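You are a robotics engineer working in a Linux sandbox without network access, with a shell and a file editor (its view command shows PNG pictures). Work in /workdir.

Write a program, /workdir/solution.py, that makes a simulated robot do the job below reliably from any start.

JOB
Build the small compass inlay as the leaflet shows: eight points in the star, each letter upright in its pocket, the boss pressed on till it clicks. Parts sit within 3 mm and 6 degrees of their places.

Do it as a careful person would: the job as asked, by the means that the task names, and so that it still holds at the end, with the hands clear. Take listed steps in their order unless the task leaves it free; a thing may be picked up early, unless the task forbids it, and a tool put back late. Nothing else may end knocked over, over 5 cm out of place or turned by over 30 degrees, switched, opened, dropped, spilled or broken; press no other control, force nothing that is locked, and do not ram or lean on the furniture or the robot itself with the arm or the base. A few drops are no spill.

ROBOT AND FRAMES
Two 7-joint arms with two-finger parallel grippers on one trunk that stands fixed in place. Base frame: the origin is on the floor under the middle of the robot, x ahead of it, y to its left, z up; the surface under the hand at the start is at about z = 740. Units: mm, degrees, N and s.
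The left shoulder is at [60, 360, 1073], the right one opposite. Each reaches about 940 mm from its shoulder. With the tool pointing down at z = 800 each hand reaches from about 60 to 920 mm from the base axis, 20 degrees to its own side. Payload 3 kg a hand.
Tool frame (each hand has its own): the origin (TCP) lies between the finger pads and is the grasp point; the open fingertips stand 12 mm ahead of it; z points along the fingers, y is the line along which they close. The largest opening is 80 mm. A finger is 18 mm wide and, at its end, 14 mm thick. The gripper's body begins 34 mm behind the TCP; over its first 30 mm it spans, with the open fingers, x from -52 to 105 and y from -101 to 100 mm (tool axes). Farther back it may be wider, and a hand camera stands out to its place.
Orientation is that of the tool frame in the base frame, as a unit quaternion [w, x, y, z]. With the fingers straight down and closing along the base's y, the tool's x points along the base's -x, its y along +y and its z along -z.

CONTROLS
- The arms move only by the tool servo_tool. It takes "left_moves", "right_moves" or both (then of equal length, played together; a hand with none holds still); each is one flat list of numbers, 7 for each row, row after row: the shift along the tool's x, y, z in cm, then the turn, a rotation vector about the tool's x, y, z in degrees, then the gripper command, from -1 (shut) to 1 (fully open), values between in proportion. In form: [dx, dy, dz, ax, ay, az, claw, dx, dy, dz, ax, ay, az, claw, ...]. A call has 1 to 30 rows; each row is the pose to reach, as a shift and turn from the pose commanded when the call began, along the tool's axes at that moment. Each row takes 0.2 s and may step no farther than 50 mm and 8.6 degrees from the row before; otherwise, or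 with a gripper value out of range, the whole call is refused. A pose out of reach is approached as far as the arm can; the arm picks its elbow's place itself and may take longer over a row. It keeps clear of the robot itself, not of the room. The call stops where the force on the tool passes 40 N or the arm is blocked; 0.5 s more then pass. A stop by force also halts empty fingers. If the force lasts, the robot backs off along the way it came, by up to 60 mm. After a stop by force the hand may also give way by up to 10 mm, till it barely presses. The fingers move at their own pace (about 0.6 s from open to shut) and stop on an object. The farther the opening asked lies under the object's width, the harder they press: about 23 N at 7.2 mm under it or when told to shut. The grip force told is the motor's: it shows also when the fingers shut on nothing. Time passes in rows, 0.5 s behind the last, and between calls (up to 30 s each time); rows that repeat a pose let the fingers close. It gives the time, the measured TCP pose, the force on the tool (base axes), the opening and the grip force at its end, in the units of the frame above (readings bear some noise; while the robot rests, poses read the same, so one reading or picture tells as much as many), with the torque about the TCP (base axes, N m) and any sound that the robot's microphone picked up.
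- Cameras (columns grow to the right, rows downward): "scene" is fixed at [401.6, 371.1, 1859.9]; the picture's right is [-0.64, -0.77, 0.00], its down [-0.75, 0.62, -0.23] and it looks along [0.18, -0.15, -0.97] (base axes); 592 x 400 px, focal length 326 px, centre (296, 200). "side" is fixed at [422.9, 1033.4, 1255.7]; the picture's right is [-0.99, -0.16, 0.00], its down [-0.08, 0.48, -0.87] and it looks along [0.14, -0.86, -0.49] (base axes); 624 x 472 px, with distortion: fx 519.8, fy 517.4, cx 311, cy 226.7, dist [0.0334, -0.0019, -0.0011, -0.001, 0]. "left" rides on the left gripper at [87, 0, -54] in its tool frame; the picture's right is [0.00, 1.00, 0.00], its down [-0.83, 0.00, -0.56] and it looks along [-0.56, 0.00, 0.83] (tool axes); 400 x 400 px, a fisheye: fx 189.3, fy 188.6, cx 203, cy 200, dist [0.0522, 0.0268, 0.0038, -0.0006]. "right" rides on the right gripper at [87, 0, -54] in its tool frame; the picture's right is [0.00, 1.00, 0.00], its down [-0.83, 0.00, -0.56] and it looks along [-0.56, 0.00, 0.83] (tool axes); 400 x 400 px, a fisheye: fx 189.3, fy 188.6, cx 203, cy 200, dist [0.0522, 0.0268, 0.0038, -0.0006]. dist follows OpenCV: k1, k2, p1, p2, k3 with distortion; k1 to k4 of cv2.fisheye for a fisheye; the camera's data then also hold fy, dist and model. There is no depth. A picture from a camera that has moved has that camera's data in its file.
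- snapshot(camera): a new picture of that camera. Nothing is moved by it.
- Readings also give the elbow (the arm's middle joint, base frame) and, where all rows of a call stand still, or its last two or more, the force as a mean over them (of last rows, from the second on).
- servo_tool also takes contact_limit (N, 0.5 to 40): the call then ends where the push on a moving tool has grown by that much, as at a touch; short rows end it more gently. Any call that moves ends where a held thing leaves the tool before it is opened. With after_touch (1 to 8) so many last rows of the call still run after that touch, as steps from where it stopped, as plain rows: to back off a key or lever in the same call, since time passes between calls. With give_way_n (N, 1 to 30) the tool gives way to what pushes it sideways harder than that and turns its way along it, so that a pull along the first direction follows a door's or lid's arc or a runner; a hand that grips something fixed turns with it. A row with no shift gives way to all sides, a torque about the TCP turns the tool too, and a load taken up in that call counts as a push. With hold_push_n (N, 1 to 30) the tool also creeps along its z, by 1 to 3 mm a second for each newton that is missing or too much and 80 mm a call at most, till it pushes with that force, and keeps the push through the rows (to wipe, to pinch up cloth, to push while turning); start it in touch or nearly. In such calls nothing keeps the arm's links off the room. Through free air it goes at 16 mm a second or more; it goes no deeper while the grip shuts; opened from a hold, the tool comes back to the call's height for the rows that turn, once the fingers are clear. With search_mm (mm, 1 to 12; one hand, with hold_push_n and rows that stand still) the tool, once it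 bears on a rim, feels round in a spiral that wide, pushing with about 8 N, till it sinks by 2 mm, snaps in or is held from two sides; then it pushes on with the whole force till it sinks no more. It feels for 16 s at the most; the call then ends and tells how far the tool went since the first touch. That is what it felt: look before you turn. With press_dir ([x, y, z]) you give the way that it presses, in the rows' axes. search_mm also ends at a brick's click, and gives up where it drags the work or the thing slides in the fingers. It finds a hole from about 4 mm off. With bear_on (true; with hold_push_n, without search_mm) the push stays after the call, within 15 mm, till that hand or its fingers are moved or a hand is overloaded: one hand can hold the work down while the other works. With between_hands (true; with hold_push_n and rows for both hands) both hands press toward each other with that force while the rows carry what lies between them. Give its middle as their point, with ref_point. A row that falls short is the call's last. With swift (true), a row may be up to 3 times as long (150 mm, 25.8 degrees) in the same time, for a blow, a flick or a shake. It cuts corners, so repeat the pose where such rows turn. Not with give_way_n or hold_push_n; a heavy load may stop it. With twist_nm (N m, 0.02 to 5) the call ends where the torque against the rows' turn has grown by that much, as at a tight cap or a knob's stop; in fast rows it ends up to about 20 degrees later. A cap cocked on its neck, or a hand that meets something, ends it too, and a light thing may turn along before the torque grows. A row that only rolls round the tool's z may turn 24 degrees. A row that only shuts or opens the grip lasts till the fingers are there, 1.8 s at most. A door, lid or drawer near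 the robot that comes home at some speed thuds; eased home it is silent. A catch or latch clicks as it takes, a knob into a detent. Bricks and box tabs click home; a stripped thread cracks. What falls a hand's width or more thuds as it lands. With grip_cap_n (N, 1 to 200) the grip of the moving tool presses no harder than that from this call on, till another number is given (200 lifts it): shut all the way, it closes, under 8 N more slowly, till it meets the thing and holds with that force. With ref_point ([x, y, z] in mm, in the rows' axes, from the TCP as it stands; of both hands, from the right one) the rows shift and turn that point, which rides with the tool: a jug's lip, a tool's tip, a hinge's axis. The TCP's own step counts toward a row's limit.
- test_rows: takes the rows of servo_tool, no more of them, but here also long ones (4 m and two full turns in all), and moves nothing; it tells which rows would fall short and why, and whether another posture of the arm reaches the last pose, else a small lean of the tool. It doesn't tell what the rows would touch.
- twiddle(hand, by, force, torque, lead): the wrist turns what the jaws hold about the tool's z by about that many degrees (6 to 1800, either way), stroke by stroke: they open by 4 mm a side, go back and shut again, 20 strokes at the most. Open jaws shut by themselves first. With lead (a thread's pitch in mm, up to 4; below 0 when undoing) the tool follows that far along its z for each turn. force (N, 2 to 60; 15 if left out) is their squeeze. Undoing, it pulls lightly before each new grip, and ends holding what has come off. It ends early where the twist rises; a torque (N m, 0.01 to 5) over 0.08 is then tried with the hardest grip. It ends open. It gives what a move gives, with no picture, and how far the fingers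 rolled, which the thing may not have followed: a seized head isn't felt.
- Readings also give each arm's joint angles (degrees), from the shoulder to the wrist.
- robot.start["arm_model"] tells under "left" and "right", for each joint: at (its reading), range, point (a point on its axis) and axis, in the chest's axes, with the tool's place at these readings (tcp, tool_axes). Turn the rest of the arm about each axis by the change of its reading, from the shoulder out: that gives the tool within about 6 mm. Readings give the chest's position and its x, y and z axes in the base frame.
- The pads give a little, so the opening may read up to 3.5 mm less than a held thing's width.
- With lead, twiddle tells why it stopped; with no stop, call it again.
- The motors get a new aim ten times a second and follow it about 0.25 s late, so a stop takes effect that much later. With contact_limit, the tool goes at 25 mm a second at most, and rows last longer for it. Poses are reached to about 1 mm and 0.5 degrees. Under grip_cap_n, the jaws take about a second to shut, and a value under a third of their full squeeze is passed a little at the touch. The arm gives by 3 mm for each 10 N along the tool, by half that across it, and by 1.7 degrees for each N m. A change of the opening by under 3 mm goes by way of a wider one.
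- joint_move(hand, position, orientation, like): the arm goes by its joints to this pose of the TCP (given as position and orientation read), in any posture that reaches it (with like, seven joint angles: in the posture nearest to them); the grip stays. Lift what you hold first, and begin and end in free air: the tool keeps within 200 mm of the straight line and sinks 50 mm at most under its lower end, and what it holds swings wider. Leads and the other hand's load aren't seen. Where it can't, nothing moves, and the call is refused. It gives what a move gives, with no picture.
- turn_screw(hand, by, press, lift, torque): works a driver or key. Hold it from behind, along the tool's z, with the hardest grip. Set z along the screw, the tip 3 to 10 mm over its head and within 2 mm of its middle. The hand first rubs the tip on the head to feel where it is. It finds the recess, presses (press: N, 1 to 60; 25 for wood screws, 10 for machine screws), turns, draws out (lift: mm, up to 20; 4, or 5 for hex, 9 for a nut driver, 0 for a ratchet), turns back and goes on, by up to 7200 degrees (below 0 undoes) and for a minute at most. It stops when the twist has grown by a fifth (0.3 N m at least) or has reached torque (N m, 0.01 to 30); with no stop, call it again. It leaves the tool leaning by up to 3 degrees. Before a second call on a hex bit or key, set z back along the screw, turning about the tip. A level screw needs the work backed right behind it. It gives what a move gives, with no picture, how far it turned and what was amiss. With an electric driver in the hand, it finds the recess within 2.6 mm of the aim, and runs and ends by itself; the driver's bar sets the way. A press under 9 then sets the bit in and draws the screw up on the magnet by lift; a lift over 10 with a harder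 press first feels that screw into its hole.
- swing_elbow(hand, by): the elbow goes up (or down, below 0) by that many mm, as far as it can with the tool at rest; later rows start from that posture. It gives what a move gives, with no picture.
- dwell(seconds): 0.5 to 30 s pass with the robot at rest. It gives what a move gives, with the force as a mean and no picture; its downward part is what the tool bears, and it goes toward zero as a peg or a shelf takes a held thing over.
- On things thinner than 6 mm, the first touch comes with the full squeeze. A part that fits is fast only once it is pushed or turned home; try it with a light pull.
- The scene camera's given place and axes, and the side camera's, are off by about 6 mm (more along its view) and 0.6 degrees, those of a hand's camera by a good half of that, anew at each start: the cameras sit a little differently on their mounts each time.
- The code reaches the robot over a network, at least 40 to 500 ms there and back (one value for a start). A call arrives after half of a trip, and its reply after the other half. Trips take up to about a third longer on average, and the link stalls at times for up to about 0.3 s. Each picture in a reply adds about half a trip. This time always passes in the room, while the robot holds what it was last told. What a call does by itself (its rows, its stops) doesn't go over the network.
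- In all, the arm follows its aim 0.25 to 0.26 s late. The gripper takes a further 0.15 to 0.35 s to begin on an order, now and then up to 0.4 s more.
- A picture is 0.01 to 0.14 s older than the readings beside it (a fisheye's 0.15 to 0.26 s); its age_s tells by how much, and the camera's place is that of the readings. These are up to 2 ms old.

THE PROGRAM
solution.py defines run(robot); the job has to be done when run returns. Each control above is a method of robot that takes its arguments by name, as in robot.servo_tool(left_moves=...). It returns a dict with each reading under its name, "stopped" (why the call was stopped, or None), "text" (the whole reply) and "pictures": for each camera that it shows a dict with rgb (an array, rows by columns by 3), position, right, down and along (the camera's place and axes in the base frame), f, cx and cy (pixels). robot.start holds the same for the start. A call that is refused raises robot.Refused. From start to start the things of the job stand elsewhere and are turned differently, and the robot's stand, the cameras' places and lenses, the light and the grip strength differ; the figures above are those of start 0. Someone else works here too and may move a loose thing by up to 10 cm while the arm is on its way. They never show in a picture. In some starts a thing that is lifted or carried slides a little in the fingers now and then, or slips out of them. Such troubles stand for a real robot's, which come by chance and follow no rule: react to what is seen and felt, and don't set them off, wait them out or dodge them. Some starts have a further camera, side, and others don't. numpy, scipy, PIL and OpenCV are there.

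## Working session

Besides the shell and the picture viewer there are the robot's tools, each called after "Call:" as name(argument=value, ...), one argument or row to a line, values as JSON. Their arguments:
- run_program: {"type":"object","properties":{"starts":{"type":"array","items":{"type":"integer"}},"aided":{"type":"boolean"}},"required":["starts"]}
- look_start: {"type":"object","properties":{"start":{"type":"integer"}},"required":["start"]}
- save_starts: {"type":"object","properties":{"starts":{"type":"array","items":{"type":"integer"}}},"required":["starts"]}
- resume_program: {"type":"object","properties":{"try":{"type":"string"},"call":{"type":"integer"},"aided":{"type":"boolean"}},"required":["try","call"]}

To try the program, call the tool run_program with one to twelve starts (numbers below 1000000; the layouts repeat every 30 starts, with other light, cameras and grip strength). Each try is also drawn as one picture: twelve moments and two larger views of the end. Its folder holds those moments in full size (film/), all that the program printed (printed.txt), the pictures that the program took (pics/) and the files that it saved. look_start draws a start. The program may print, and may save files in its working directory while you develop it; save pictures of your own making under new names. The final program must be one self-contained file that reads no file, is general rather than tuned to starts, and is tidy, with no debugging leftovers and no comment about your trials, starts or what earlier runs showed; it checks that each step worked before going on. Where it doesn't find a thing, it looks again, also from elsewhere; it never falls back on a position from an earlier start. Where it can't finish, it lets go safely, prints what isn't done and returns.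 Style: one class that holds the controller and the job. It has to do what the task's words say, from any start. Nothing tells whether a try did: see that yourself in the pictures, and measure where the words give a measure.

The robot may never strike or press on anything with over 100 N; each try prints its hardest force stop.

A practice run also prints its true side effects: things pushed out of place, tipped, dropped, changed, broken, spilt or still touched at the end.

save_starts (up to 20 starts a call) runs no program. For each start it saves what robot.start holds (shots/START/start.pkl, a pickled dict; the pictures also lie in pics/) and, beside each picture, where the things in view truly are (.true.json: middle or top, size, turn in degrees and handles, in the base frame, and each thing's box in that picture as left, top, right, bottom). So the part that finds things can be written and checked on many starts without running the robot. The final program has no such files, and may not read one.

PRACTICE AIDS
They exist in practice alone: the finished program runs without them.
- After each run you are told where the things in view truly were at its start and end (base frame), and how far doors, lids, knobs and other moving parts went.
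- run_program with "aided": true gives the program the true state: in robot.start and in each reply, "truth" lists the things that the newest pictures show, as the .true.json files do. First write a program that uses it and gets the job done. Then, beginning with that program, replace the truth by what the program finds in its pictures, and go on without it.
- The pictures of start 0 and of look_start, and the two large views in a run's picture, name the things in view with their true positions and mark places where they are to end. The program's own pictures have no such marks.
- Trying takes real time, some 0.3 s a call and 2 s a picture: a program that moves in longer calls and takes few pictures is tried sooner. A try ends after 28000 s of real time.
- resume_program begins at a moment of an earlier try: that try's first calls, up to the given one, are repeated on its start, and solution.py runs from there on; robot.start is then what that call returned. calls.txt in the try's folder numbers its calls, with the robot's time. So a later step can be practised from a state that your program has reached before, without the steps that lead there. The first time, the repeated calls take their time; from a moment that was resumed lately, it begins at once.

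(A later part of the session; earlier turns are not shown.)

View /workdir/v/scene_0.png

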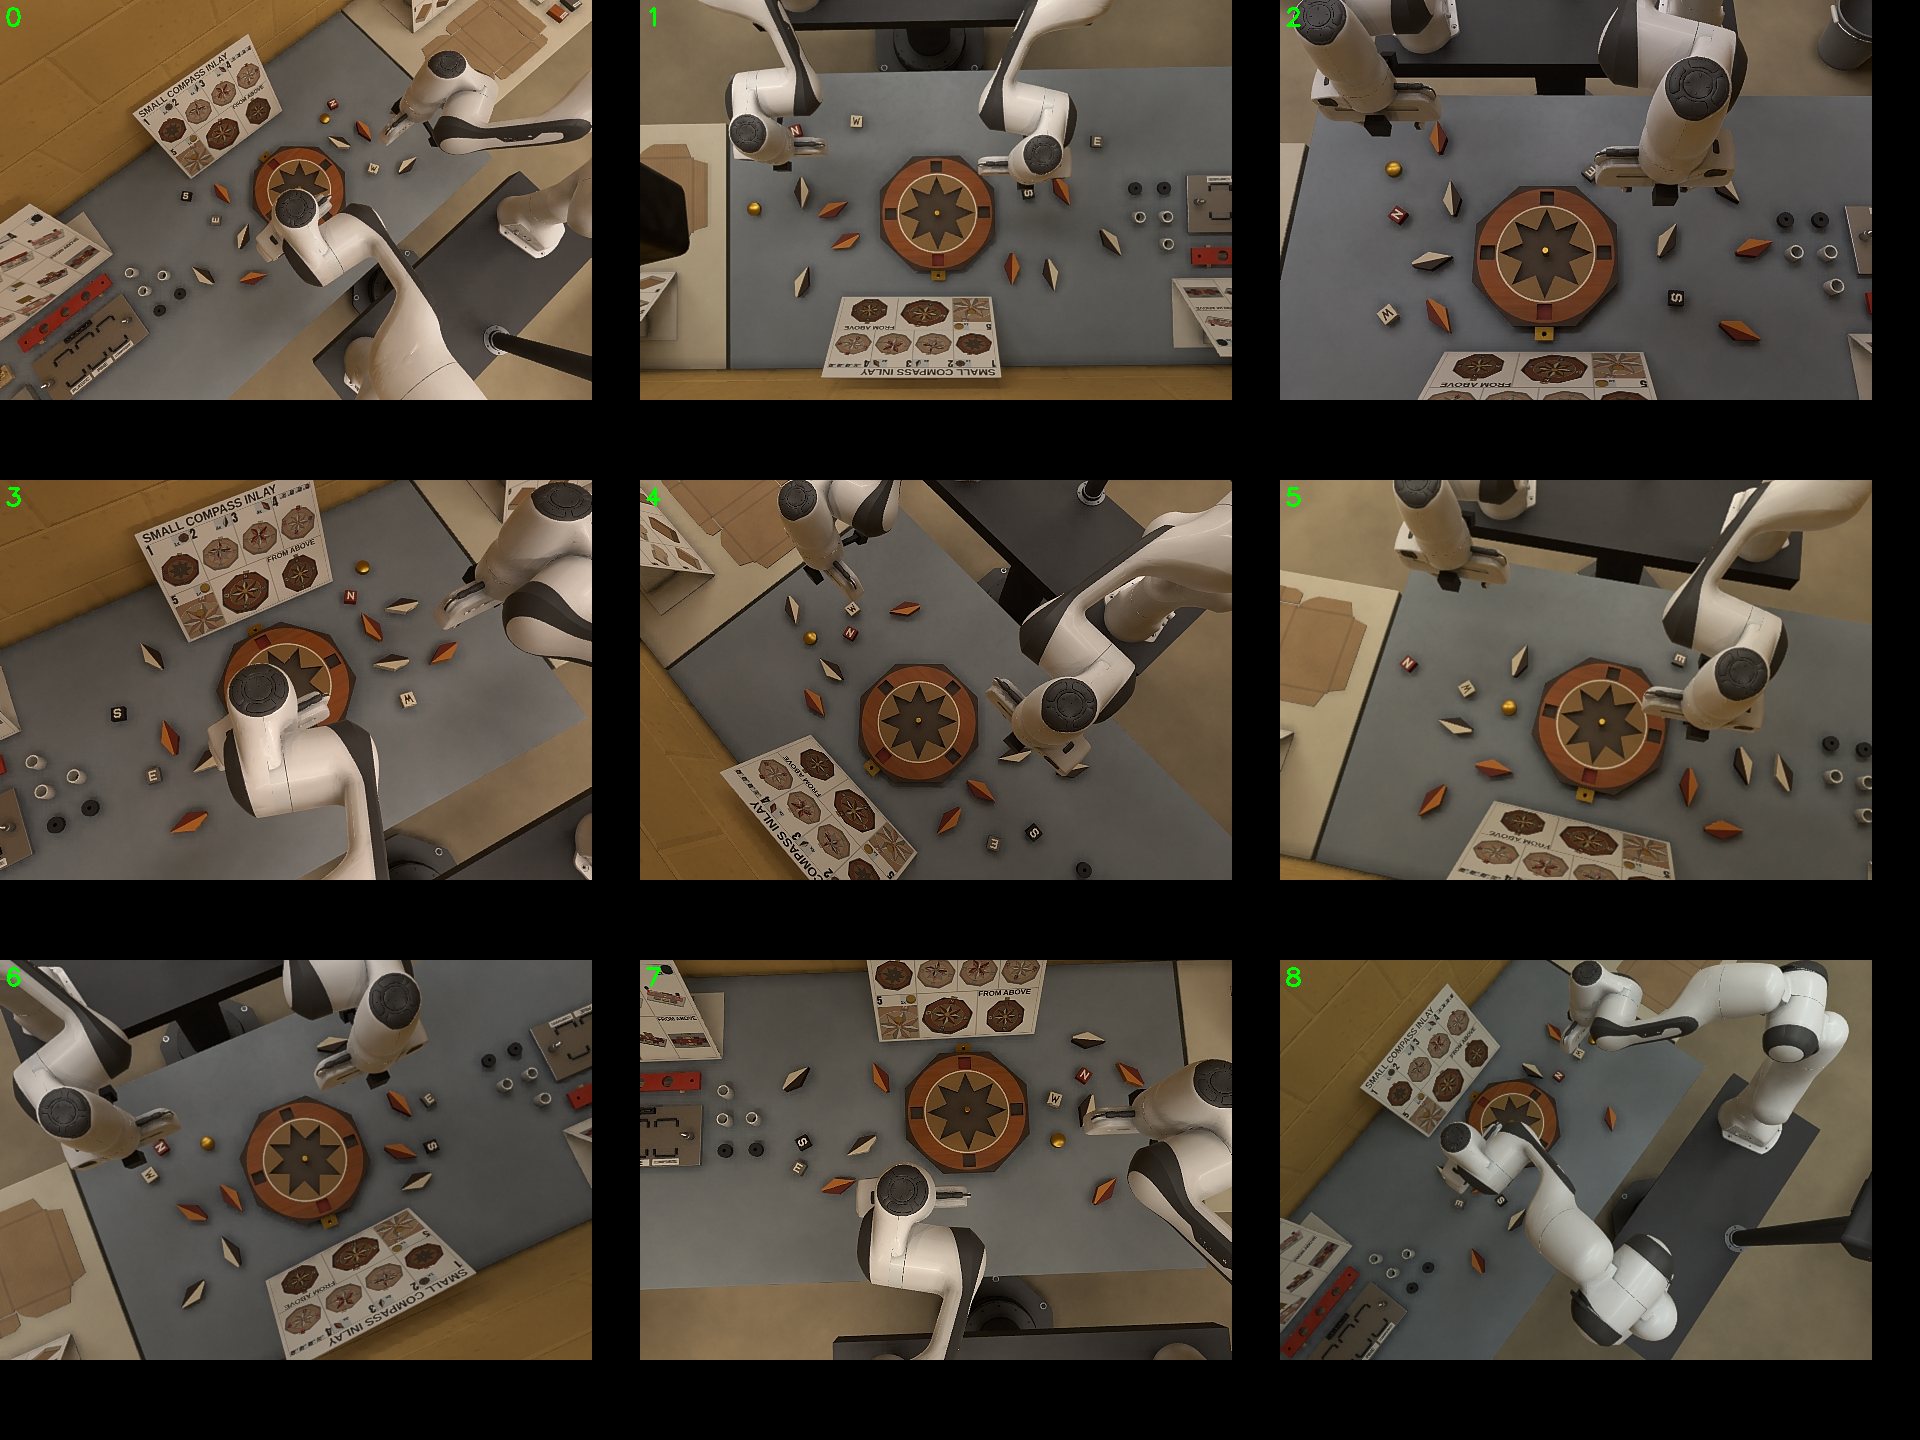

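View /workdir/v/scene_2.png

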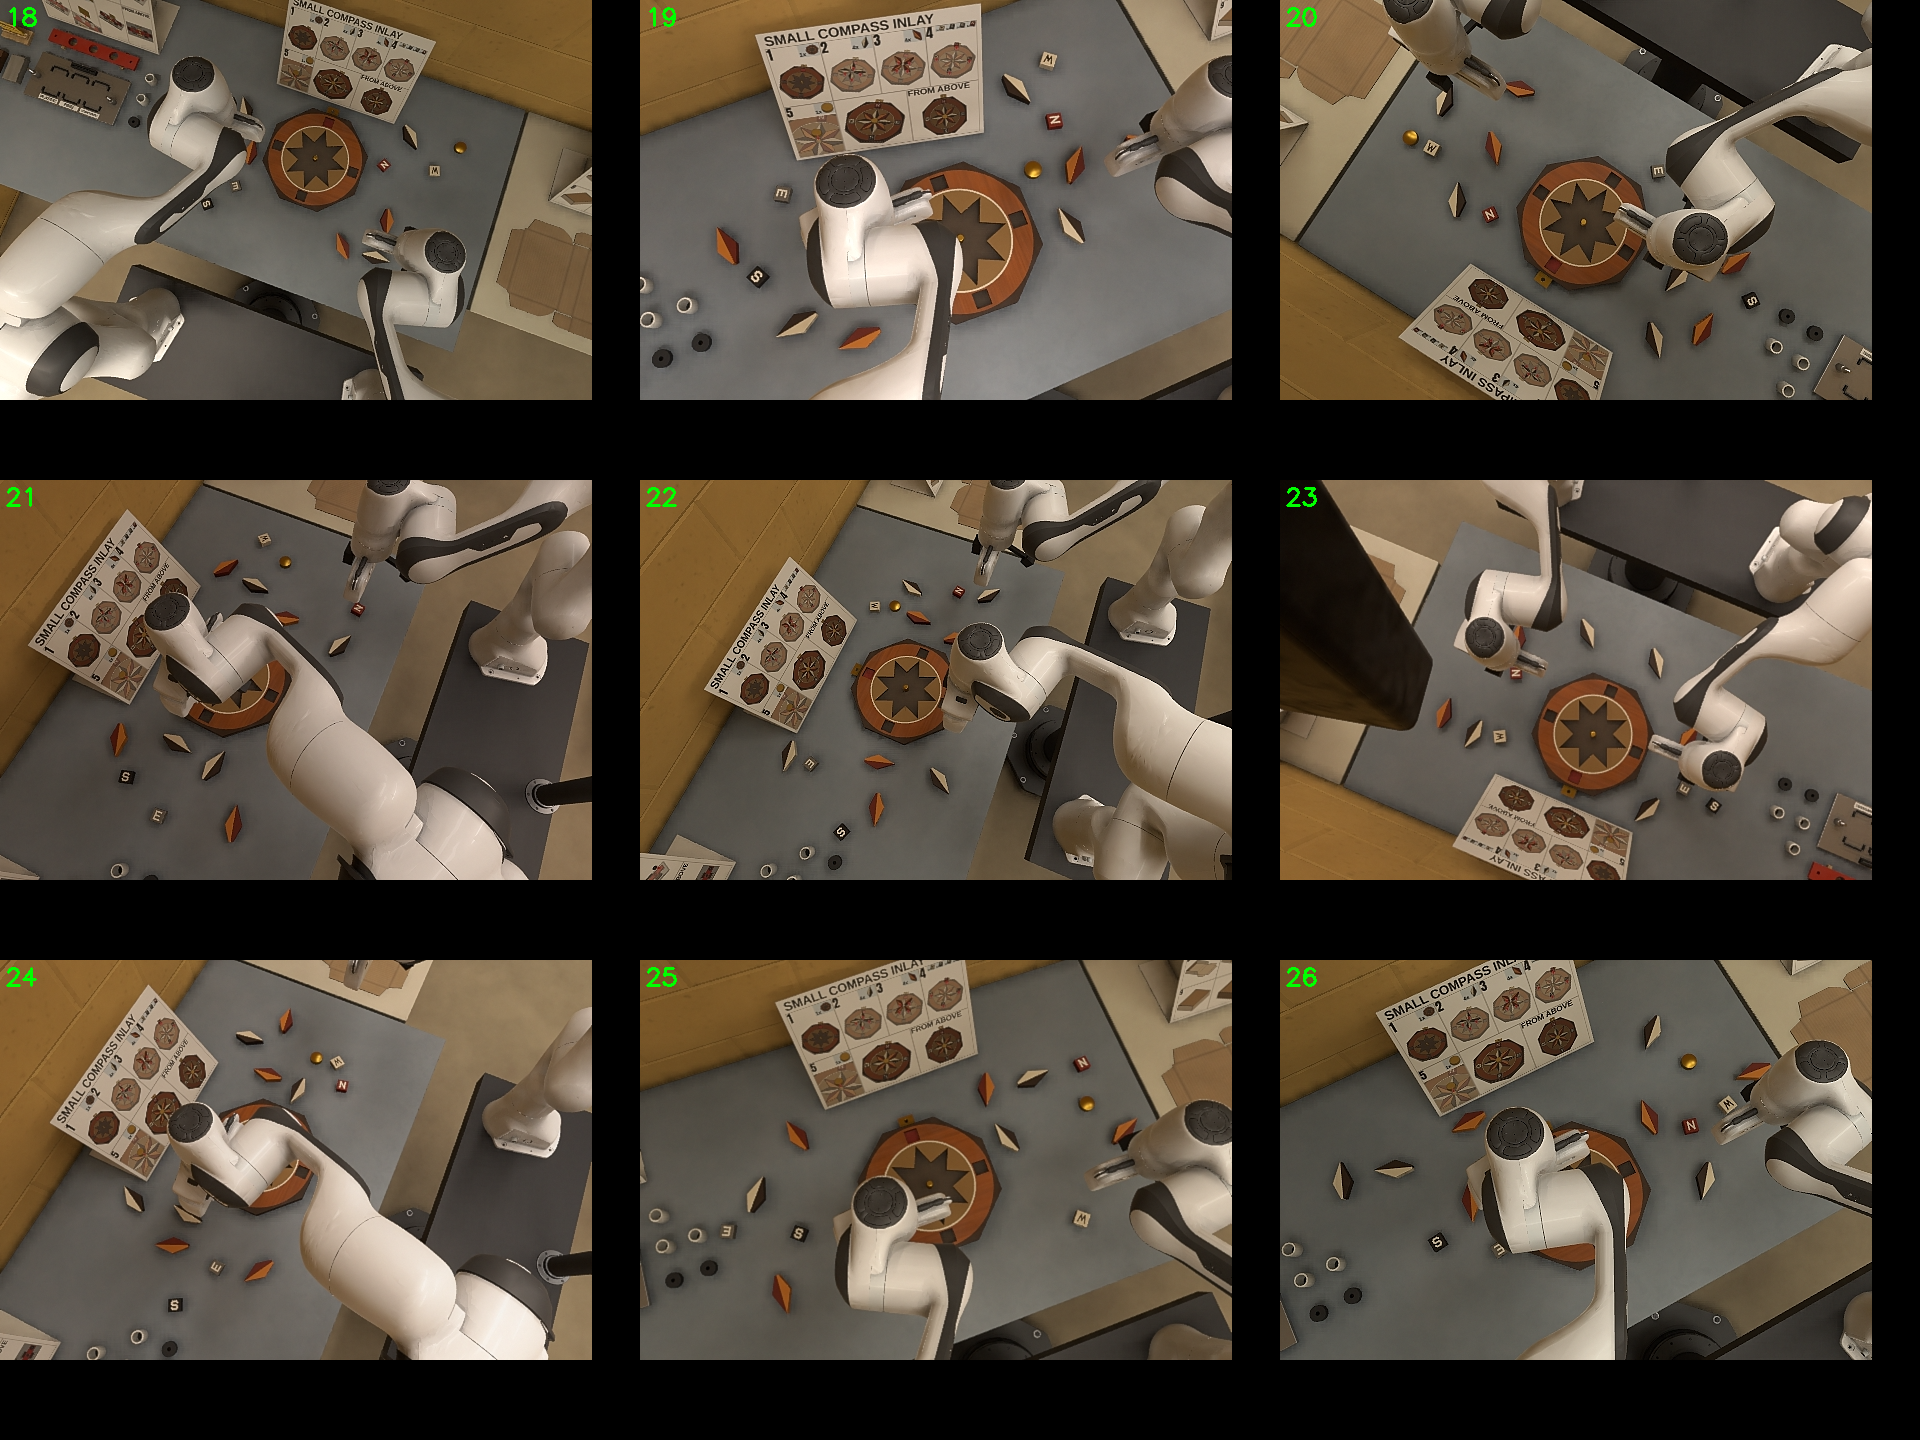

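View /workdir/v/side_0.png

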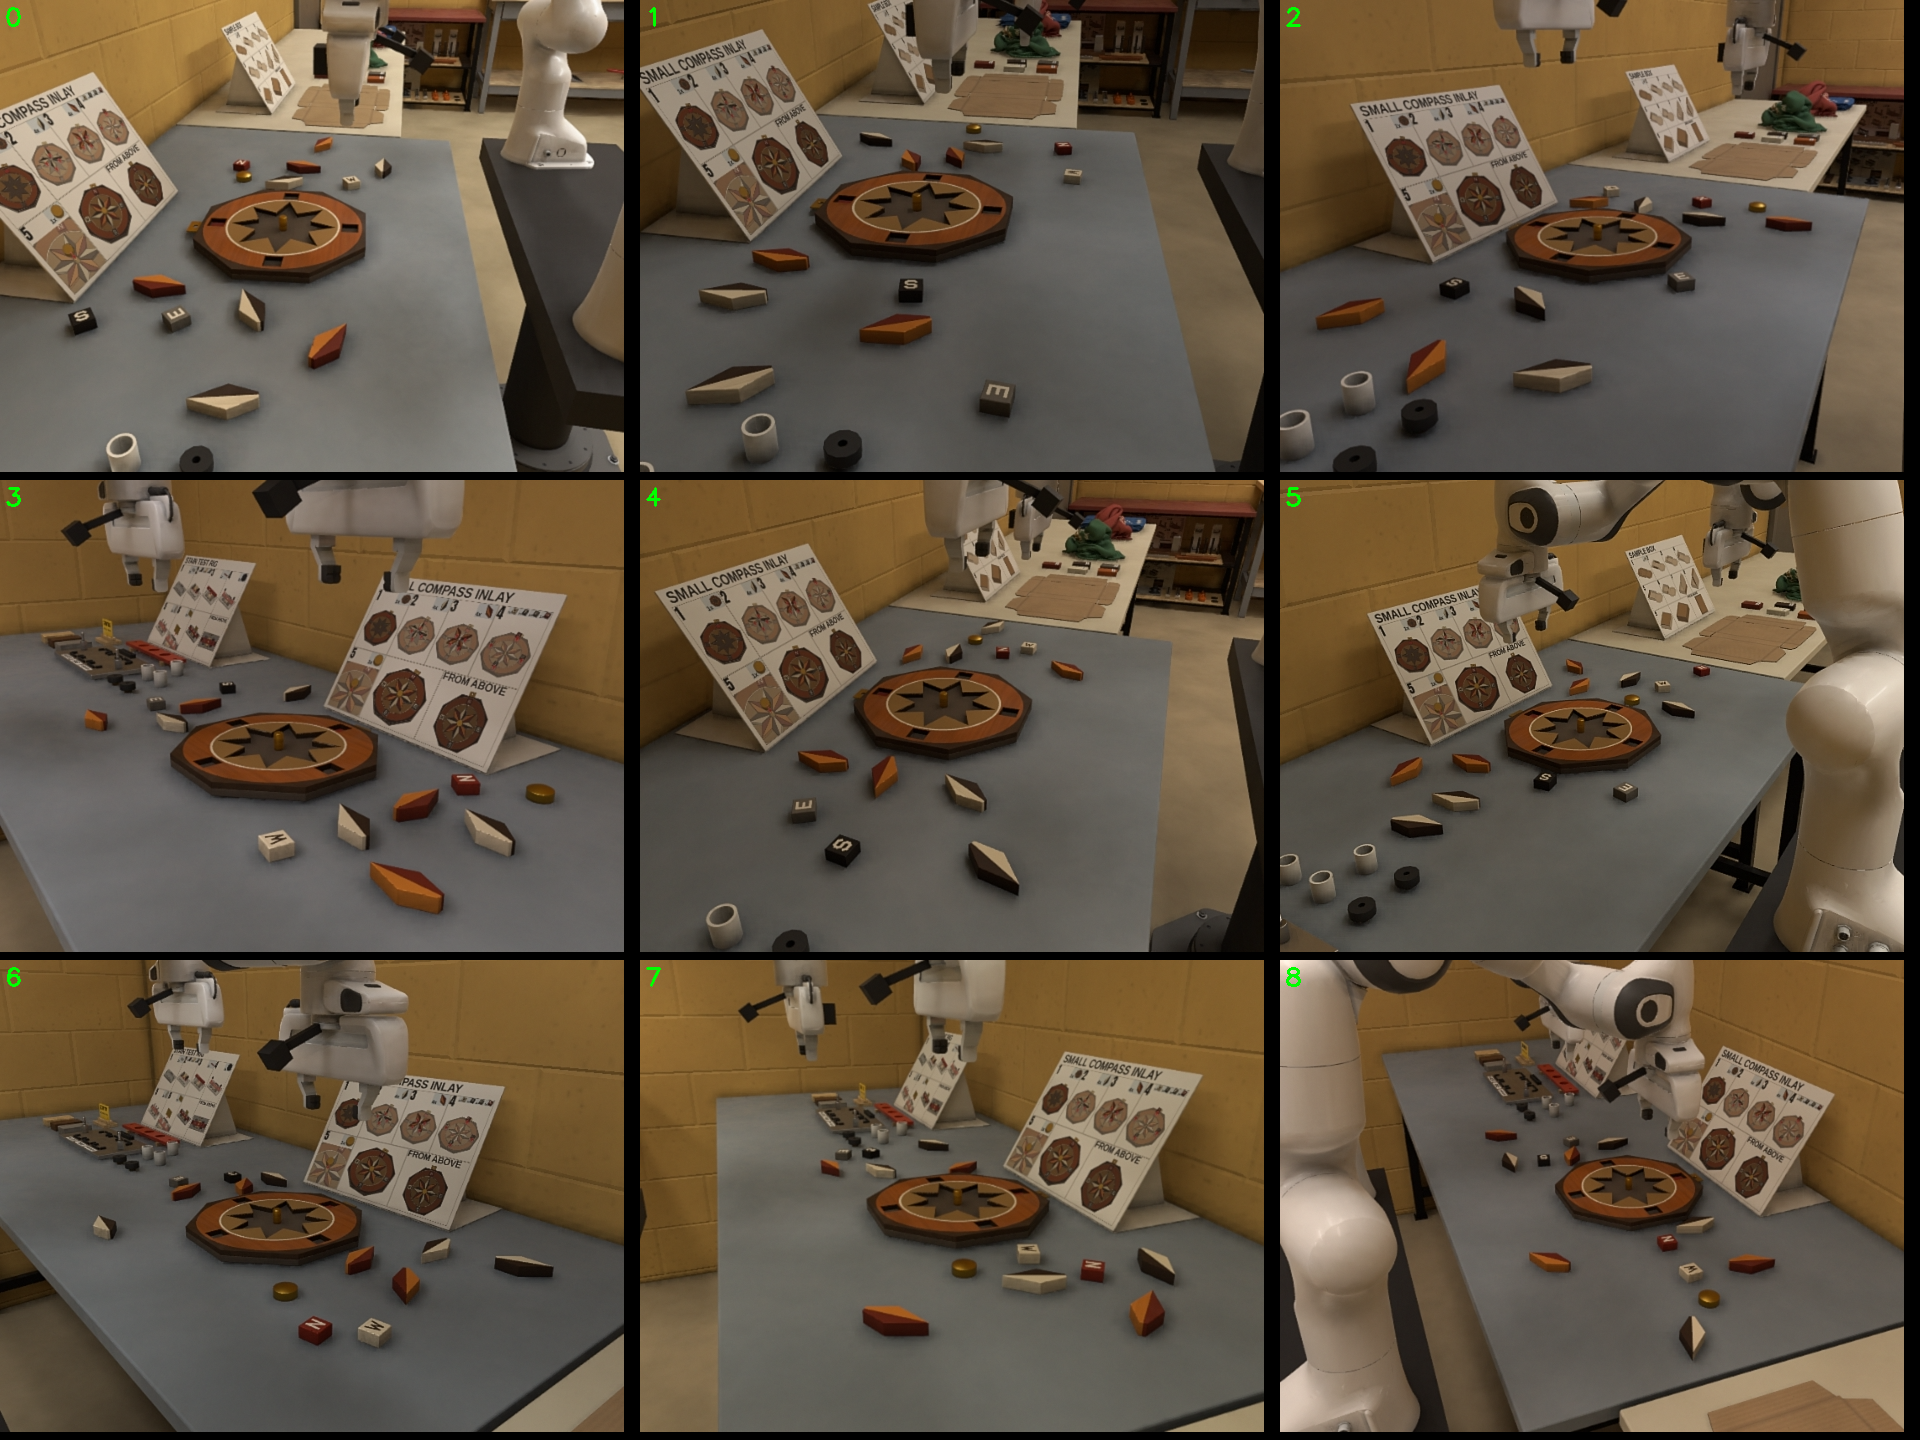

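```bash
cd /workdir; python3 - <<'E'
import json,glob
for s in (5,19,20,21,24,23,1):
    seen=set()
    for f in glob.glob(f'shots/{s}/pics/*.true.json'):
        for t in json.load(open(f))['things']:
            if not any(k in t['name'] for k in ('point','tile','boss')) and t['name'] not in seen:
                seen.add(t['name']); print(s,t)
E
python3 - <<'E'
import cv2,numpy as np
a=cv2.imread('/workdir/shots/3/pics/000_side.png')[70:300,320:580]
b=cv2.imread('/workdir/shots/19/pics/000_scene.png')[0:170,105:355]
a=cv2.resize(a,None,fx=4,fy=4,interpolation=cv2.INTER_CUBIC);b=cv2.resize(b,None,fx=4,fy=4,interpolation=cv2.INTER_CUBIC)
c=np.zeros((920,2040,3),np.uint8);c[:,:1040]=a;c[:680,1040:]=b
cv2.imwrite('/workdir/v/a.png',c)
E
```

```text
5 {'name': 'routed inlay panel', 'centre': [674.0, 32.0, 762.0], 'size': [320.0, 348.0, 44.0], 'yaw': -93.0, 'tilt': 0, 'foot_top_z': [740.0, 784.0], 'box': [224, 218, 381, 294]}
5 {'name': 'leaflet', 'centre': [991.0, 22.0, 873.0], 'size': [420.0, 193.0, 265.0], 'yaw': -92.0, 'tilt': 0, 'foot_top_z': [740.0, 1005.0], 'box': [86, 104, 272, 267]}
19 {'name': 'routed inlay panel', 'centre': [601.0, 42.0, 762.0], 'size': [320.0, 348.0, 44.0], 'yaw': -3.0, 'tilt': 0, 'foot_top_z': [740.0, 784.0], 'box': [242, 222, 405, 296]}
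19 {'name': 'leaflet', 'centre': [950.0, 64.0, 873.0], 'size': [420.0, 193.0, 265.0], 'yaw': -103.0, 'tilt': 0, 'foot_top_z': [740.0, 1005.0], 'box': [58, 111, 259, 294]}
19 {'name': 'sample box lid flap', 'centre': [603.0, -644.0, 741.0], 'handles': [[603.0, -632.0, 741.0]], 'moves': 'turns', 'axis': [1.0, 0.0, 0.0], 'pivot': [603.0, -664.0, 741.0], 'now': 0.0, 'shut_open': [90.0, 0.0], 'box': [355, 170, 422, 180]}
20 {'name': 'routed inlay panel', 'centre': [683.0, -19.0, 762.0], 'size': [320.0, 348.0, 44.0], 'yaw': -94.0, 'tilt': 0, 'foot_top_z': [740.0, 784.0], 'box': [213, 214, 379, 278]}
20 {'name': 'leaflet', 'centre': [1003.0, 4.0, 873.0], 'size': [420.0, 193.0, 265.0], 'yaw': -90.0, 'tilt': 0, 'foot_top_z': [740.0, 1005.0], 'box': [50, 104, 228, 276]}
21 {'name': 'routed inlay panel', 'centre': [733.0, 39.0, 762.0], 'size': [320.0, 348.0, 44.0], 'yaw': -92.0, 'tilt': 0, 'foot_top_z': [740.0, 784.0], 'box': [252, 204, 396, 273]}
21 {'name': 'leaflet', 'centre': [1040.0, 17.0, 873.0], 'size': [420.0, 193.0, 265.0], 'yaw': -89.0, 'tilt': 0, 'foot_top_z': [740.0, 1005.0], 'box': [341, 97, 522, 245]}
24 {'name': 'routed inlay panel', 'centre': [687.0, 44.0, 762.0], 'size': [320.0, 348.0, 44.0], 'yaw': -90.0, 'tilt': 0, 'foot_top_z': [740.0, 784.0], 'box': [236, 257, 396, 310]}
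24 {'name': 'leaflet', 'centre': [1022.0, 33.0, 873.0], 'size': [420.0, 193.0, 265.0], 'yaw': -90.0, 'tilt': 0, 'foot_top_z': [740.0, 1005.0], 'box': [102, 148, 285, 289]}
24 {'name': 'sample box lid flap', 'centre': [653.0, -644.0, 741.0], 'handles': [[653.0, -632.0, 741.0]], 'moves': 'turns', 'axis': [1.0, 0.0, 0.0], 'pivot': [653.0, -664.0, 741.0], 'now': 0.0, 'shut_open': [90.0, 0.0], 'box': [428, 230, 495, 241]}
23 {'name': 'routed inlay panel', 'centre': [697.0, 35.0, 762.0], 'size': [320.0, 348.0, 44.0], 'yaw': -90.0, 'tilt': 0, 'foot_top_z': [740.0, 784.0], 'box': [266, 195, 431, 271]}
23 {'name': 'black clamp knob', 'centre': [603.0, 585.0, 751.0], 'size': [36.0, 36.0, 22.0], 'yaw': 90.0, 'tilt': 0, 'foot_top_z': [740.0, 762.0], 'box': [237, 160, 250, 170]}
23 {'name': 'white stain well', 'centre': [683.0, 590.0, 758.0], 'size': [30.0, 30.0, 36.0], 'yaw': -90.0, 'tilt': 0, 'foot_top_z': [740.0, 776.0], 'box': [264, 152, 274, 166]}
1 {'name': 'routed inlay panel', 'centre': [728.0, 32.0, 762.0], 'size': [320.0, 348.0, 44.0], 'yaw': -90.0, 'tilt': 0, 'foot_top_z': [740.0, 784.0], 'box': [170, 170, 373, 263]}
1 {'name': 'sample box lid flap', 'centre': [653.0, -644.0, 741.0], 'handles': [[653.0, -632.0, 741.0]], 'moves': 'turns', 'axis': [1.0, 0.0, 0.0], 'pivot': [653.0, -664.0, 741.0], 'now': 0.0, 'shut_open': [90.0, 0.0], 'box': [322, 111, 397, 120]}
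```

View /workdir/v/a.png

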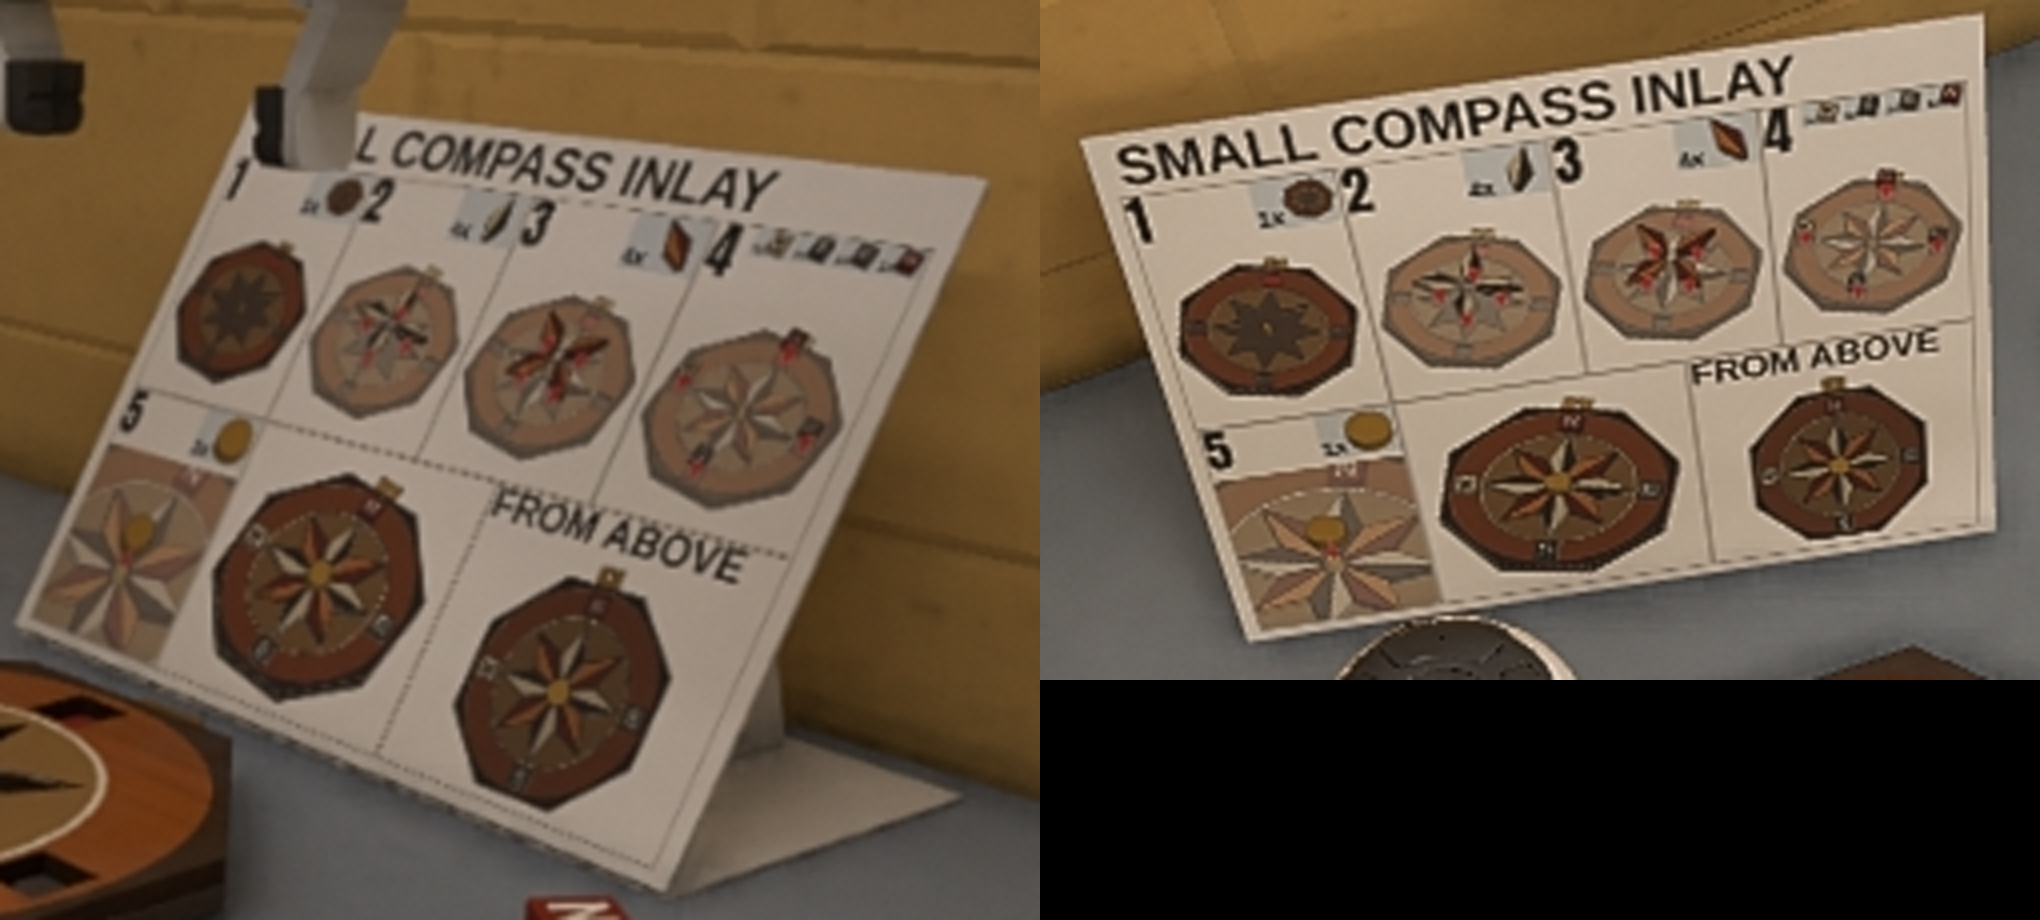

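```bash
cd /workdir; cat > base.py <<'E'
import numpy as np, cv2, pickle, json
from scipy.spatial.transform import Rotation as Rot
DOWN = np.diag([-1.0, 1.0, -1.0])
CAM_P = np.array([87.0, 0, -54.0])
def rz(a): return Rot.from_euler('z', a, degrees=True).as_matrix()
def ry(a): return Rot.from_euler('y', a, degrees=True).as_matrix()
def rx(a): return Rot.from_euler('x', a, degrees=True).as_matrix()
class Base:
    def __init__(s, robot):
        s.robot = robot; s.last = robot.start
        s.cmd = {h: s.pose(h) for h in ('left', 'right')}
        s.claw = {'left': 1.0, 'right': 1.0}
    def pose(s, h):
        w, x, y, z = s.last[h + '_orientation']
        return np.array(s.last[h + '_position'], float), Rot.from_quat([x, y, z, w]).as_matrix()
    def move(s, h, p, R, step=45.0, turn=8.0, claw=None, hold=0, **kw):
        if claw is not None: s.claw[h] = claw
        p0, R0 = s.cmd[h]; p = np.array(p, float)
        rv = Rot.from_matrix(R0.T @ R).as_rotvec(degrees=True)
        n = max(1, int(np.ceil(max(np.linalg.norm(p - p0) / step, np.linalg.norm(rv) / turn))))
        W = [(p0 + (p - p0) * k / n, R0 @ Rot.from_rotvec(rv * k / n, degrees=True).as_matrix()) for k in range(1, n + 1)]
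        W += [W[-1]] * hold
        while W:
            part, W = W[:30], W[30:]
            p0, R0 = s.cmd[h]; rows = []
            for q, Q in part:
                rows += list(R0.T @ (q - p0) / 10) + list(Rot.from_matrix(R0.T @ Q).as_rotvec(degrees=True)) + [s.claw[h]]
            s.last = s.robot.servo_tool(**{h + '_moves': [float(v) for v in rows]}, **kw)
            if s.last['stopped']:
                s.cmd[h] = s.pose(h); print('STOP', s.last['stopped']); return False
            s.cmd[h] = part[-1]
        return True
    def err(s, h):
        p, R = s.pose(h); q, Q = s.cmd[h]
        return np.round(p - q, 2), np.round(Rot.from_matrix(R @ Q.T).as_rotvec(degrees=True), 2)
    def snap(s, c):
        s.last = s.robot.snapshot(camera=c); return s.last['pictures'][c]
    def cam_at(s, h, c, R):
        return s.move(h, np.array(c, float) - R @ CAM_P, R)
E
cat > ex1.py <<'E'
def run(robot):
    b = Base(robot)
    print(robot.start.get('truth'))
    b.move('left', [500, 420, 1030], DOWN); print(b.last['text']); print(b.last.keys(), b.last['pictures'].keys() if 'pictures' in b.last else None)
    R = ry(-20) @ DOWN
    b.cam_at('right', [700, -110, 1050], R); print(b.err('right'))
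    for c in ([815, -110, 885], [815, 10, 885], [880, -120, 985], [880, 10, 985]):
        b.cam_at('right', c, R); print(b.err('right')); b.snap('right')
    print(b.last['text'])
    b.cam_at('right', [700, 0, 1080], R)
    R = ry(34) @ DOWN
    for c in ([674, 32, 1000], [674, 32, 920]):
        b.cam_at('right', c, R); print(b.err('right')); b.snap('right')
    for p in ([674, 32, 900], [674, 32, 830], [780, 32, 820]):
        b.move('right', p, DOWN); print(b.err('right')); b.snap('right')
    b.move('right', [674, 32, 900], DOWN)
    T = robot.start['truth']
    for t in T:
        if t['centre'][1] < -100 and any(k in t['name'] for k in ('point', 'tile', 'boss')):
            x, y, _ = t['centre']
            b.move('right', [x, y, 830], DOWN); print(t['name'], t['centre'], t['yaw'], b.err('right')); b.snap('right')
    print(b.last)
E
cat base.py ex1.py > solution.py
```

```text
(no output)
```

Call:
run_program(
  starts=[5],
  aided=true,
)

```text
start 5: the program ran to its end; ended at 45 s after 36 calls; force stops 1, the hardest at 40 N; side effects: none; picture: runs/004_start5/film.png
truly, at the start (base frame, mm): routed inlay panel middle [674.0, 32.0, 762.0], turned -93.0 degrees; cream compass point middle [693.0, 477.0, 750.0], turned 111.0 degrees; cream compass point middle [730.0, -320.0, 750.0], turned 174.0 degrees; cream compass point middle [536.0, -199.0, 750.0], turned 80.0 degrees; cream compass point middle [697.0, 384.0, 750.0], turned -72.0 degrees; orange compass point middle [915.0, -327.0, 750.0], turned -118.0 degrees; orange compass point middle [851.0, 353.0, 750.0], turned 9.0 degrees; orange compass point middle [815.0, -201.0, 750.0], turned 1.0 degrees; orange compass point middle [771.0, 261.0, 750.0], turned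 -85.0 degrees; north letter tile middle [598.0, -479.0, 750.0], turned -118.0 degrees; east letter tile middle [457.0, 199.0, 750.0], turned -13.0 degrees; south letter tile middle [602.0, 244.0, 750.0], turned -171.0 degrees; west letter tile middle [636.0, -315.0, 750.0], turned -136.0 degrees; brass center boss middle [662.0, -201.0, 750.0], turned -117.0 degrees; leaflet middle [991.0, 22.0, 873.0], turned -92.0 degrees
truly, at the end (base frame, mm): routed inlay panel middle [674.0, 32.0, 762.0], turned -93.0 degrees; cream compass point middle [693.0, 477.0, 750.0], turned 111.0 degrees; cream compass point middle [730.0, -320.0, 750.0], turned 174.0 degrees; cream compass point middle [536.0, -199.0, 750.0], turned 80.0 degrees; cream compass point middle [697.0, 384.0, 750.0], turned -72.0 degrees; orange compass point middle [915.0, -327.0, 750.0], turned -118.0 degrees; orange compass point middle [851.0, 353.0, 750.0], turned 9.0 degrees; orange compass point middle [815.0, -201.0, 750.0], turned 1.0 degrees; orange compass point middle [771.0, 261.0, 750.0], turned -85.0 degrees; north letter tile middle [598.0, -479.0, 750.0], turned -118.0 degrees; east letter tile middle [457.0, 199.0, 750.0], turned -13.0 degrees; south letter tile middle [602.0, 244.0, 750.0], turned -171.0 degrees; west letter tile middle [636.0, -315.0, 750.0], turned -136.0 degrees; brass center boss middle [662.0, -201.0, 750.0], turned -117.0 degrees; black clamp knob middle [603.0, 585.0, 751.0], turned 90.0 degrees; white stain well middle [683.0, 590.0, 758.0], turned -90.0 degrees
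truly, parts that move: sample box lid flap turns from 90 (shut) to 0 (open) degrees: 0 at the start, 0 to 0 on the way, 0 at the end; sample box lid turns from 90 (shut) to 0 (open) degrees: 0 at the start, 0 to 0 on the way, 0 at the end
orange compass point', 'centre': [815.0, -201.0, 750.0], 'size': [42.0, 89.0, 20.0], 'yaw': 1.0, 'tilt': 0, 'foot_top_z': [740.0, 760.0]}, {'name': 'orange compass point', 'centre': [771.0, 261.0, 750.0], 'size': [42.0, 89.0, 20.0], 'yaw': -85.0, 'tilt': 0, 'foot_top_z': [740.0, 760.0]}, {'name': 'north letter tile', 'centre': [598.0, -479.0, 750.0], 'size': [32.0, 32.0, 20.0], 'yaw': -118.0, 'tilt': 0, 'foot_top_z': [740.0, 760.0]}, {'name': 'east letter tile', 'centre': [457.0, 199.0, 750.0], 'size': [32.0, 32.0, 20.0], 'yaw': -13.0, 'tilt': 0, 'foot_top_z': [740.0, 760.0]}, {'name': 'south letter tile', 'centre': [602.0, 244.0, 750.0], 'size': [32.0, 32.0, 20.0], 'yaw': -171.0, 'tilt': 0, 'foot_top_z': [740.0, 760.0]}, {'name': 'west letter tile', 'centre': [636.0, -315.0, 750.0], 'size': [32.0, 32.0, 20.0], 'yaw': -136.0, 'tilt': 0, 'foot_top_z': [740.0, 760.0]}, {'name': 'brass center boss', 'centre': [662.0, -201.0, 750.0], 'size': [38.0, 38.0, 20.0], 'yaw': -117.0, 'tilt': 0, 'foot_top_z': [740.0, 759.0]}, {'name': 'black clamp knob', 'centre': [603.0, 585.0, 751.0], 'size': [36.0, 36.0, 22.0], 'yaw': 90.0, 'tilt': 0, 'foot_top_z': [740.0, 762.0]}, {'name': 'white stain well', 'centre': [683.0, 590.0, 758.0], 'size': [30.0, 30.0, 36.0], 'yaw': -90.0, 'tilt': 0, 'foot_top_z': [740.0, 776.0]}], 'pictures': {'right': {'position': array([ 524.6, -190.3,  889.5]), 'right': array([-7.e-04,  1.e+00, -8.e-04]), 'down': array([0.8278, 0.0011, 0.5608]), 'along': array([ 5.608e-01, -3.000e-04, -8.278e-01]), 'f': 189.3, 'cx': 203.0, 'cy': 200.0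, 'fy': 188.6, 'dist': array([ 0.0522,  0.0268,  0.0038, -0.0006]), 'model': 'fisheye', 'age_s': 0.245, 'rgb': array([[[1, 1, 0],
        [1, 1, 0],
        [2, 2, 0],
        ...,
        [1, 0, 0],
        [1, 1, 1],
        [0, 1, 0]],

       [[1, 0, 0],
        [1, 1, 0],
        [0, 0, 0],
        ...,
        [1, 1, 2],
        [0, 0, 0],
        [0, 1, 0]],

       [[0, 0, 0],
        [0, 1, 0],
        [0, 0, 0],
        ...,
        [0, 1, 0],
        [0, 1, 0],
        [1, 1, 1]],

       ...,

       [[0, 0, 0],
        [1, 0, 1],
        [0, 0, 0],
        ...,
        [0, 0, 0],
        [1, 1, 1],
        [0, 0, 0]],

       [[0, 0, 0],
        [0, 0, 0],
        [0, 0, 0],
        ...,
        [0, 0, 0],
        [1, 0, 1],
        [1, 0, 0]],

       [[0, 0, 0],
        [2, 2, 2],
        [0, 0, 0],
        ...,
        [0, 0, 0],
        [1, 0, 1],
        [1, 0, 0]]], shape=(400, 400, 3), dtype=uint8)}}}
```

```bash
cd /workdir/runs/004_start5; ls . pics film; cat calls.txt | cut -c1-200; cut -c1-600 printed.txt | head -80
```

```text
.:
calls.txt
film
film.png
pics
printed.txt
solution.py

film:
00_0s.png
01_5s.png
02_5s.png
03_11s.png
04_17s.png
05_23s.png
06_23s.png
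07_30s.png
08_36s.png
09_41s.png
10_41s.png
11_45s.png

pics:
000_left.json
000_left.png
000_right.json
000_right.png
000_scene.json
000_scene.png
000_side.json
000_side.png
005_right.json
005_right.png
007_right.json
007_right.png
010_right.json
010_right.png
012_right.json
012_right.png
016_right.json
016_right.png
018_right.json
018_right.png
020_right.json
020_right.png
023_right.json
023_right.png
025_right.json
025_right.png
029_right.json
029_right.png
031_right.json
031_right.png
034_right.json
034_right.png
036_right.json
036_right.png
039_right.json
039_right.png
041_right.json
041_right.png
043_right.json
043_right.png
1 2.0 s servo_tool
2 5.2 s servo_tool
3 7.3 s servo_tool
4 7.4 s snapshot
5 9.3 s servo_tool
6 9.4 s snapshot
7 10.6 s servo_tool
8 10.8 s snapshot
9 11.8 s servo_tool
10 12.0 s snapshot
11 15.1 s servo_tool
12 17.3 s servo_tool
13 17.4 s snapshot
14 18.8 s servo_tool
15 19.0 s snapshot
16 21.5 s servo_tool
17 21.6 s snapshot
18 22.8 s servo_tool
19 23.0 s snapshot
20 25.5 s servo_tool
21 25.6 s snapshot
22 27.4 s servo_tool
23 29.9 s servo_tool
24 30.1 s snapshot
25 32.0 s servo_tool
26 32.3 s snapshot
27 35.5 s servo_tool
28 35.6 s snapshot
29 37.5 s servo_tool
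30 37.7 s snapshot
31 40.8 s servo_tool
32 41.0 s snapshot
33 43.3 s servo_tool
34 43.4 s snapshot
35 45.0 s servo_tool
36 45.1 s snapshot
[{'name': 'routed inlay panel', 'centre': [674.0, 32.0, 762.0], 'size': [320.0, 348.0, 44.0], 'yaw': -93.0, 'tilt': 0, 'foot_top_z': [740.0, 784.0]}, {'name': 'cream compass point', 'centre': [693.0, 477.0, 750.0], 'size': [42.0, 89.0, 20.0], 'yaw': 111.0, 'tilt': 0, 'foot_top_z': [740.0, 760.0]}, {'name': 'cream compass point', 'centre': [730.0, -320.0, 750.0], 'size': [42.0, 89.0, 20.0], 'yaw': 174.0, 'tilt': 0, 'foot_top_z': [740.0, 760.0]}, {'name': 'cream compass point', 'centre': [536.0, -199.0, 750.0], 'size': [42.0, 89.0, 20.0], 'yaw': 80.0, 'tilt': 0, 'foot_top_z': [740.0, 760.0]}, {'
clock: 2.0
left_position: [498.6, 422.1, 1030.0]
left_orientation: [0.001, 0.0, 1.0, -0.002]
left_force: [0.9, 0.2, -0.8]
left_torque: [0.03, 0.0, 0.0]
left_width: 80.0
left_finger_force: 0.0
left_joint angles: [-1.3, -15.2, -6.6, 141.8, -2.0, 53.3, -6.6]
left_elbow: [51.4, 368.4, 1399.2]
right_position: [483.6, -294.3, 1051.7]
right_orientation: [0.0, 0.0, 1.0, 0.0]
right_force: [0.5, -0.7, 0.1]
right_torque: [0.03, 0.01, 0.02]
right_width: 80.0
right_finger_force: 0.1
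right_joint angles: [4.0, -19.4, 4.6, 142.2, 1.8, 57.1, 7.3]
right_elbow: [34.3, -356.1, 1395.1]
left joints allow a turn about the tool's z of: [210.0, -130.0]
chest position: [0.3, -0.2, 1072.8]
chest axes: [[1.0, 0.0001, -0.0002], [-0.0001, 1.0, 0.0], [0.0002, 0.0, 1.0]]
dict_keys(['stopped', 'text', 'clock', 'left_position', 'left_orientation', 'left_force', 'left_torque', 'left_width', 'left_finger_force', 'left_joint angles', 'left_elbow', 'right_position', 'right_orientation', 'right_force', 'right_torque', 'right_width', 'right_finger_force', 'right_joint angles', 'right_elbow', "left joints allow a turn about the tool's z of", 'chest position', 'chest axes', 'truth', 'pictures']) dict_keys([])
(array([1.18, 0.5 , 0.09]), array([ 0.09, -0.04,  0.13]))
(array([-22.52,   1.  ,  29.39]), array([0.09, 0.08, 0.13]))
(array([ -23.32, -115.4 ,   29.19]), array([ 0.09, -0.04,  0.13]))
(array([-82.12,  -3.  , -58.31]), array([ 0.09, -0.04,  0.13]))
(array([ -83.62, -128.9 ,  -58.21]), array([ 0.09, -0.04,  0.13]))
taken
(array([ -85.33, -129.4 ,  -57.98]), array([ 0.21, -0.28,  0.3 ]))
STOP stopped in row 2 (right hand): the force on the tool passed its limit at 40 N (the readings are from after the stop); the commanded pose is now the measured one
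(array([0., 0., 0.]), array([0., 0., 0.]))
(array([-0.7,  0.7,  1.3]), array([-0.11,  0.11, -0.11]))
(array([-2.1, -1. ,  1.3]), array([-0.11,  0.11, -0.11]))
(array([-16.9,   1.2,   1.3]), array([-0.11, -0.  , -0.11]))
cream compass point [730.0, -320.0, 750.0] 174.0 (array([-15. ,   0.8,   1.4]), array([0.11, 0.11, 0.23]))
cream compass point [536.0, -199.0, 750.0] 80.0 (array([-14. ,  -0.2,   3.3]), array([-0.11, -0.11, -0.11]))
orange compass point [915.0, -327.0, 750.0] -118.0 (array([-49.3,   8.2,   2.9]), array([-0.  , -0.11, -0.  ]))
orange compass point [815.0, -201.0, 750.0] 1.0 (array([-50.3,  10. ,   4.6]), array([-0.23, -0.11, -0.11]))
north letter tile [598.0, -479.0, 750.0] -118.0 (array([-48.6,   9.3,   3.9]), array([-0.11, -0.  ,  0.11]))
west letter tile [636.0, -315.0, 750.0] -136.0 (array([-49.2,   9.4,   6.8]), array([0.  , 0.  , 0.11]))
brass center boss [662.0, -201.0, 750.0] -117.0 (array([-50.9,  11.5,   5.1]), array([-0.11,  0.11,  0.11]))
{'stopped': None, 'text': 'taken', 'taken': '', 'truth': [{'name': 'routed inlay panel', 'centre': [674.0, 32.0, 762.0], 'size': [320.0, 348.0, 44.0], 'yaw': -93.0, 'tilt': 0, 'foot_top_z': [740.0, 784.0]}, {'name': 'cream compass point', 'centre': [693.0, 477.0, 750.0], 'size': [42.0, 89.0, 20.0], 'yaw': 111.0, 'tilt': 0, 'foot_top_z': [740.0, 760.0]}, {'name': 'cream compass point', 'centre': [730.0, -320.0, 750.0], 'size': [42.0, 89.0, 20.0], 'yaw': 174.0, 'tilt': 0, 'foot_top_z': [740.0, 760.0]}, {'name': 'cream compass point', 'centre': [536.0, -199.0, 750.0], 'size': [42.0, 89.0, 20.0], 
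        [1, 1, 0],
        [2, 2, 0],
        ...,
        [1, 0, 0],
        [1, 1, 1],
        [0, 1, 0]],

       [[1, 0, 0],
        [1, 1, 0],
        [0, 0, 0],
        ...,
        [1, 1, 2],
        [0, 0, 0],
        [0, 1, 0]],

       [[0, 0, 0],
        [0, 1, 0],
        [0, 0, 0],
        ...,
        [0, 1, 0],
        [0, 1, 0],
        [1, 1, 1]],

       ...,

       [[0, 0, 0],
        [1, 0, 1],
        [0, 0, 0],
        ...,
        [0, 0, 0],
        [1, 1, 1],
        [0, 0, 0]],

       [[0, 0, 0],
        [0, 0, 0],
        [0, 0, 0],
        ...,
        [0, 0, 0],
```

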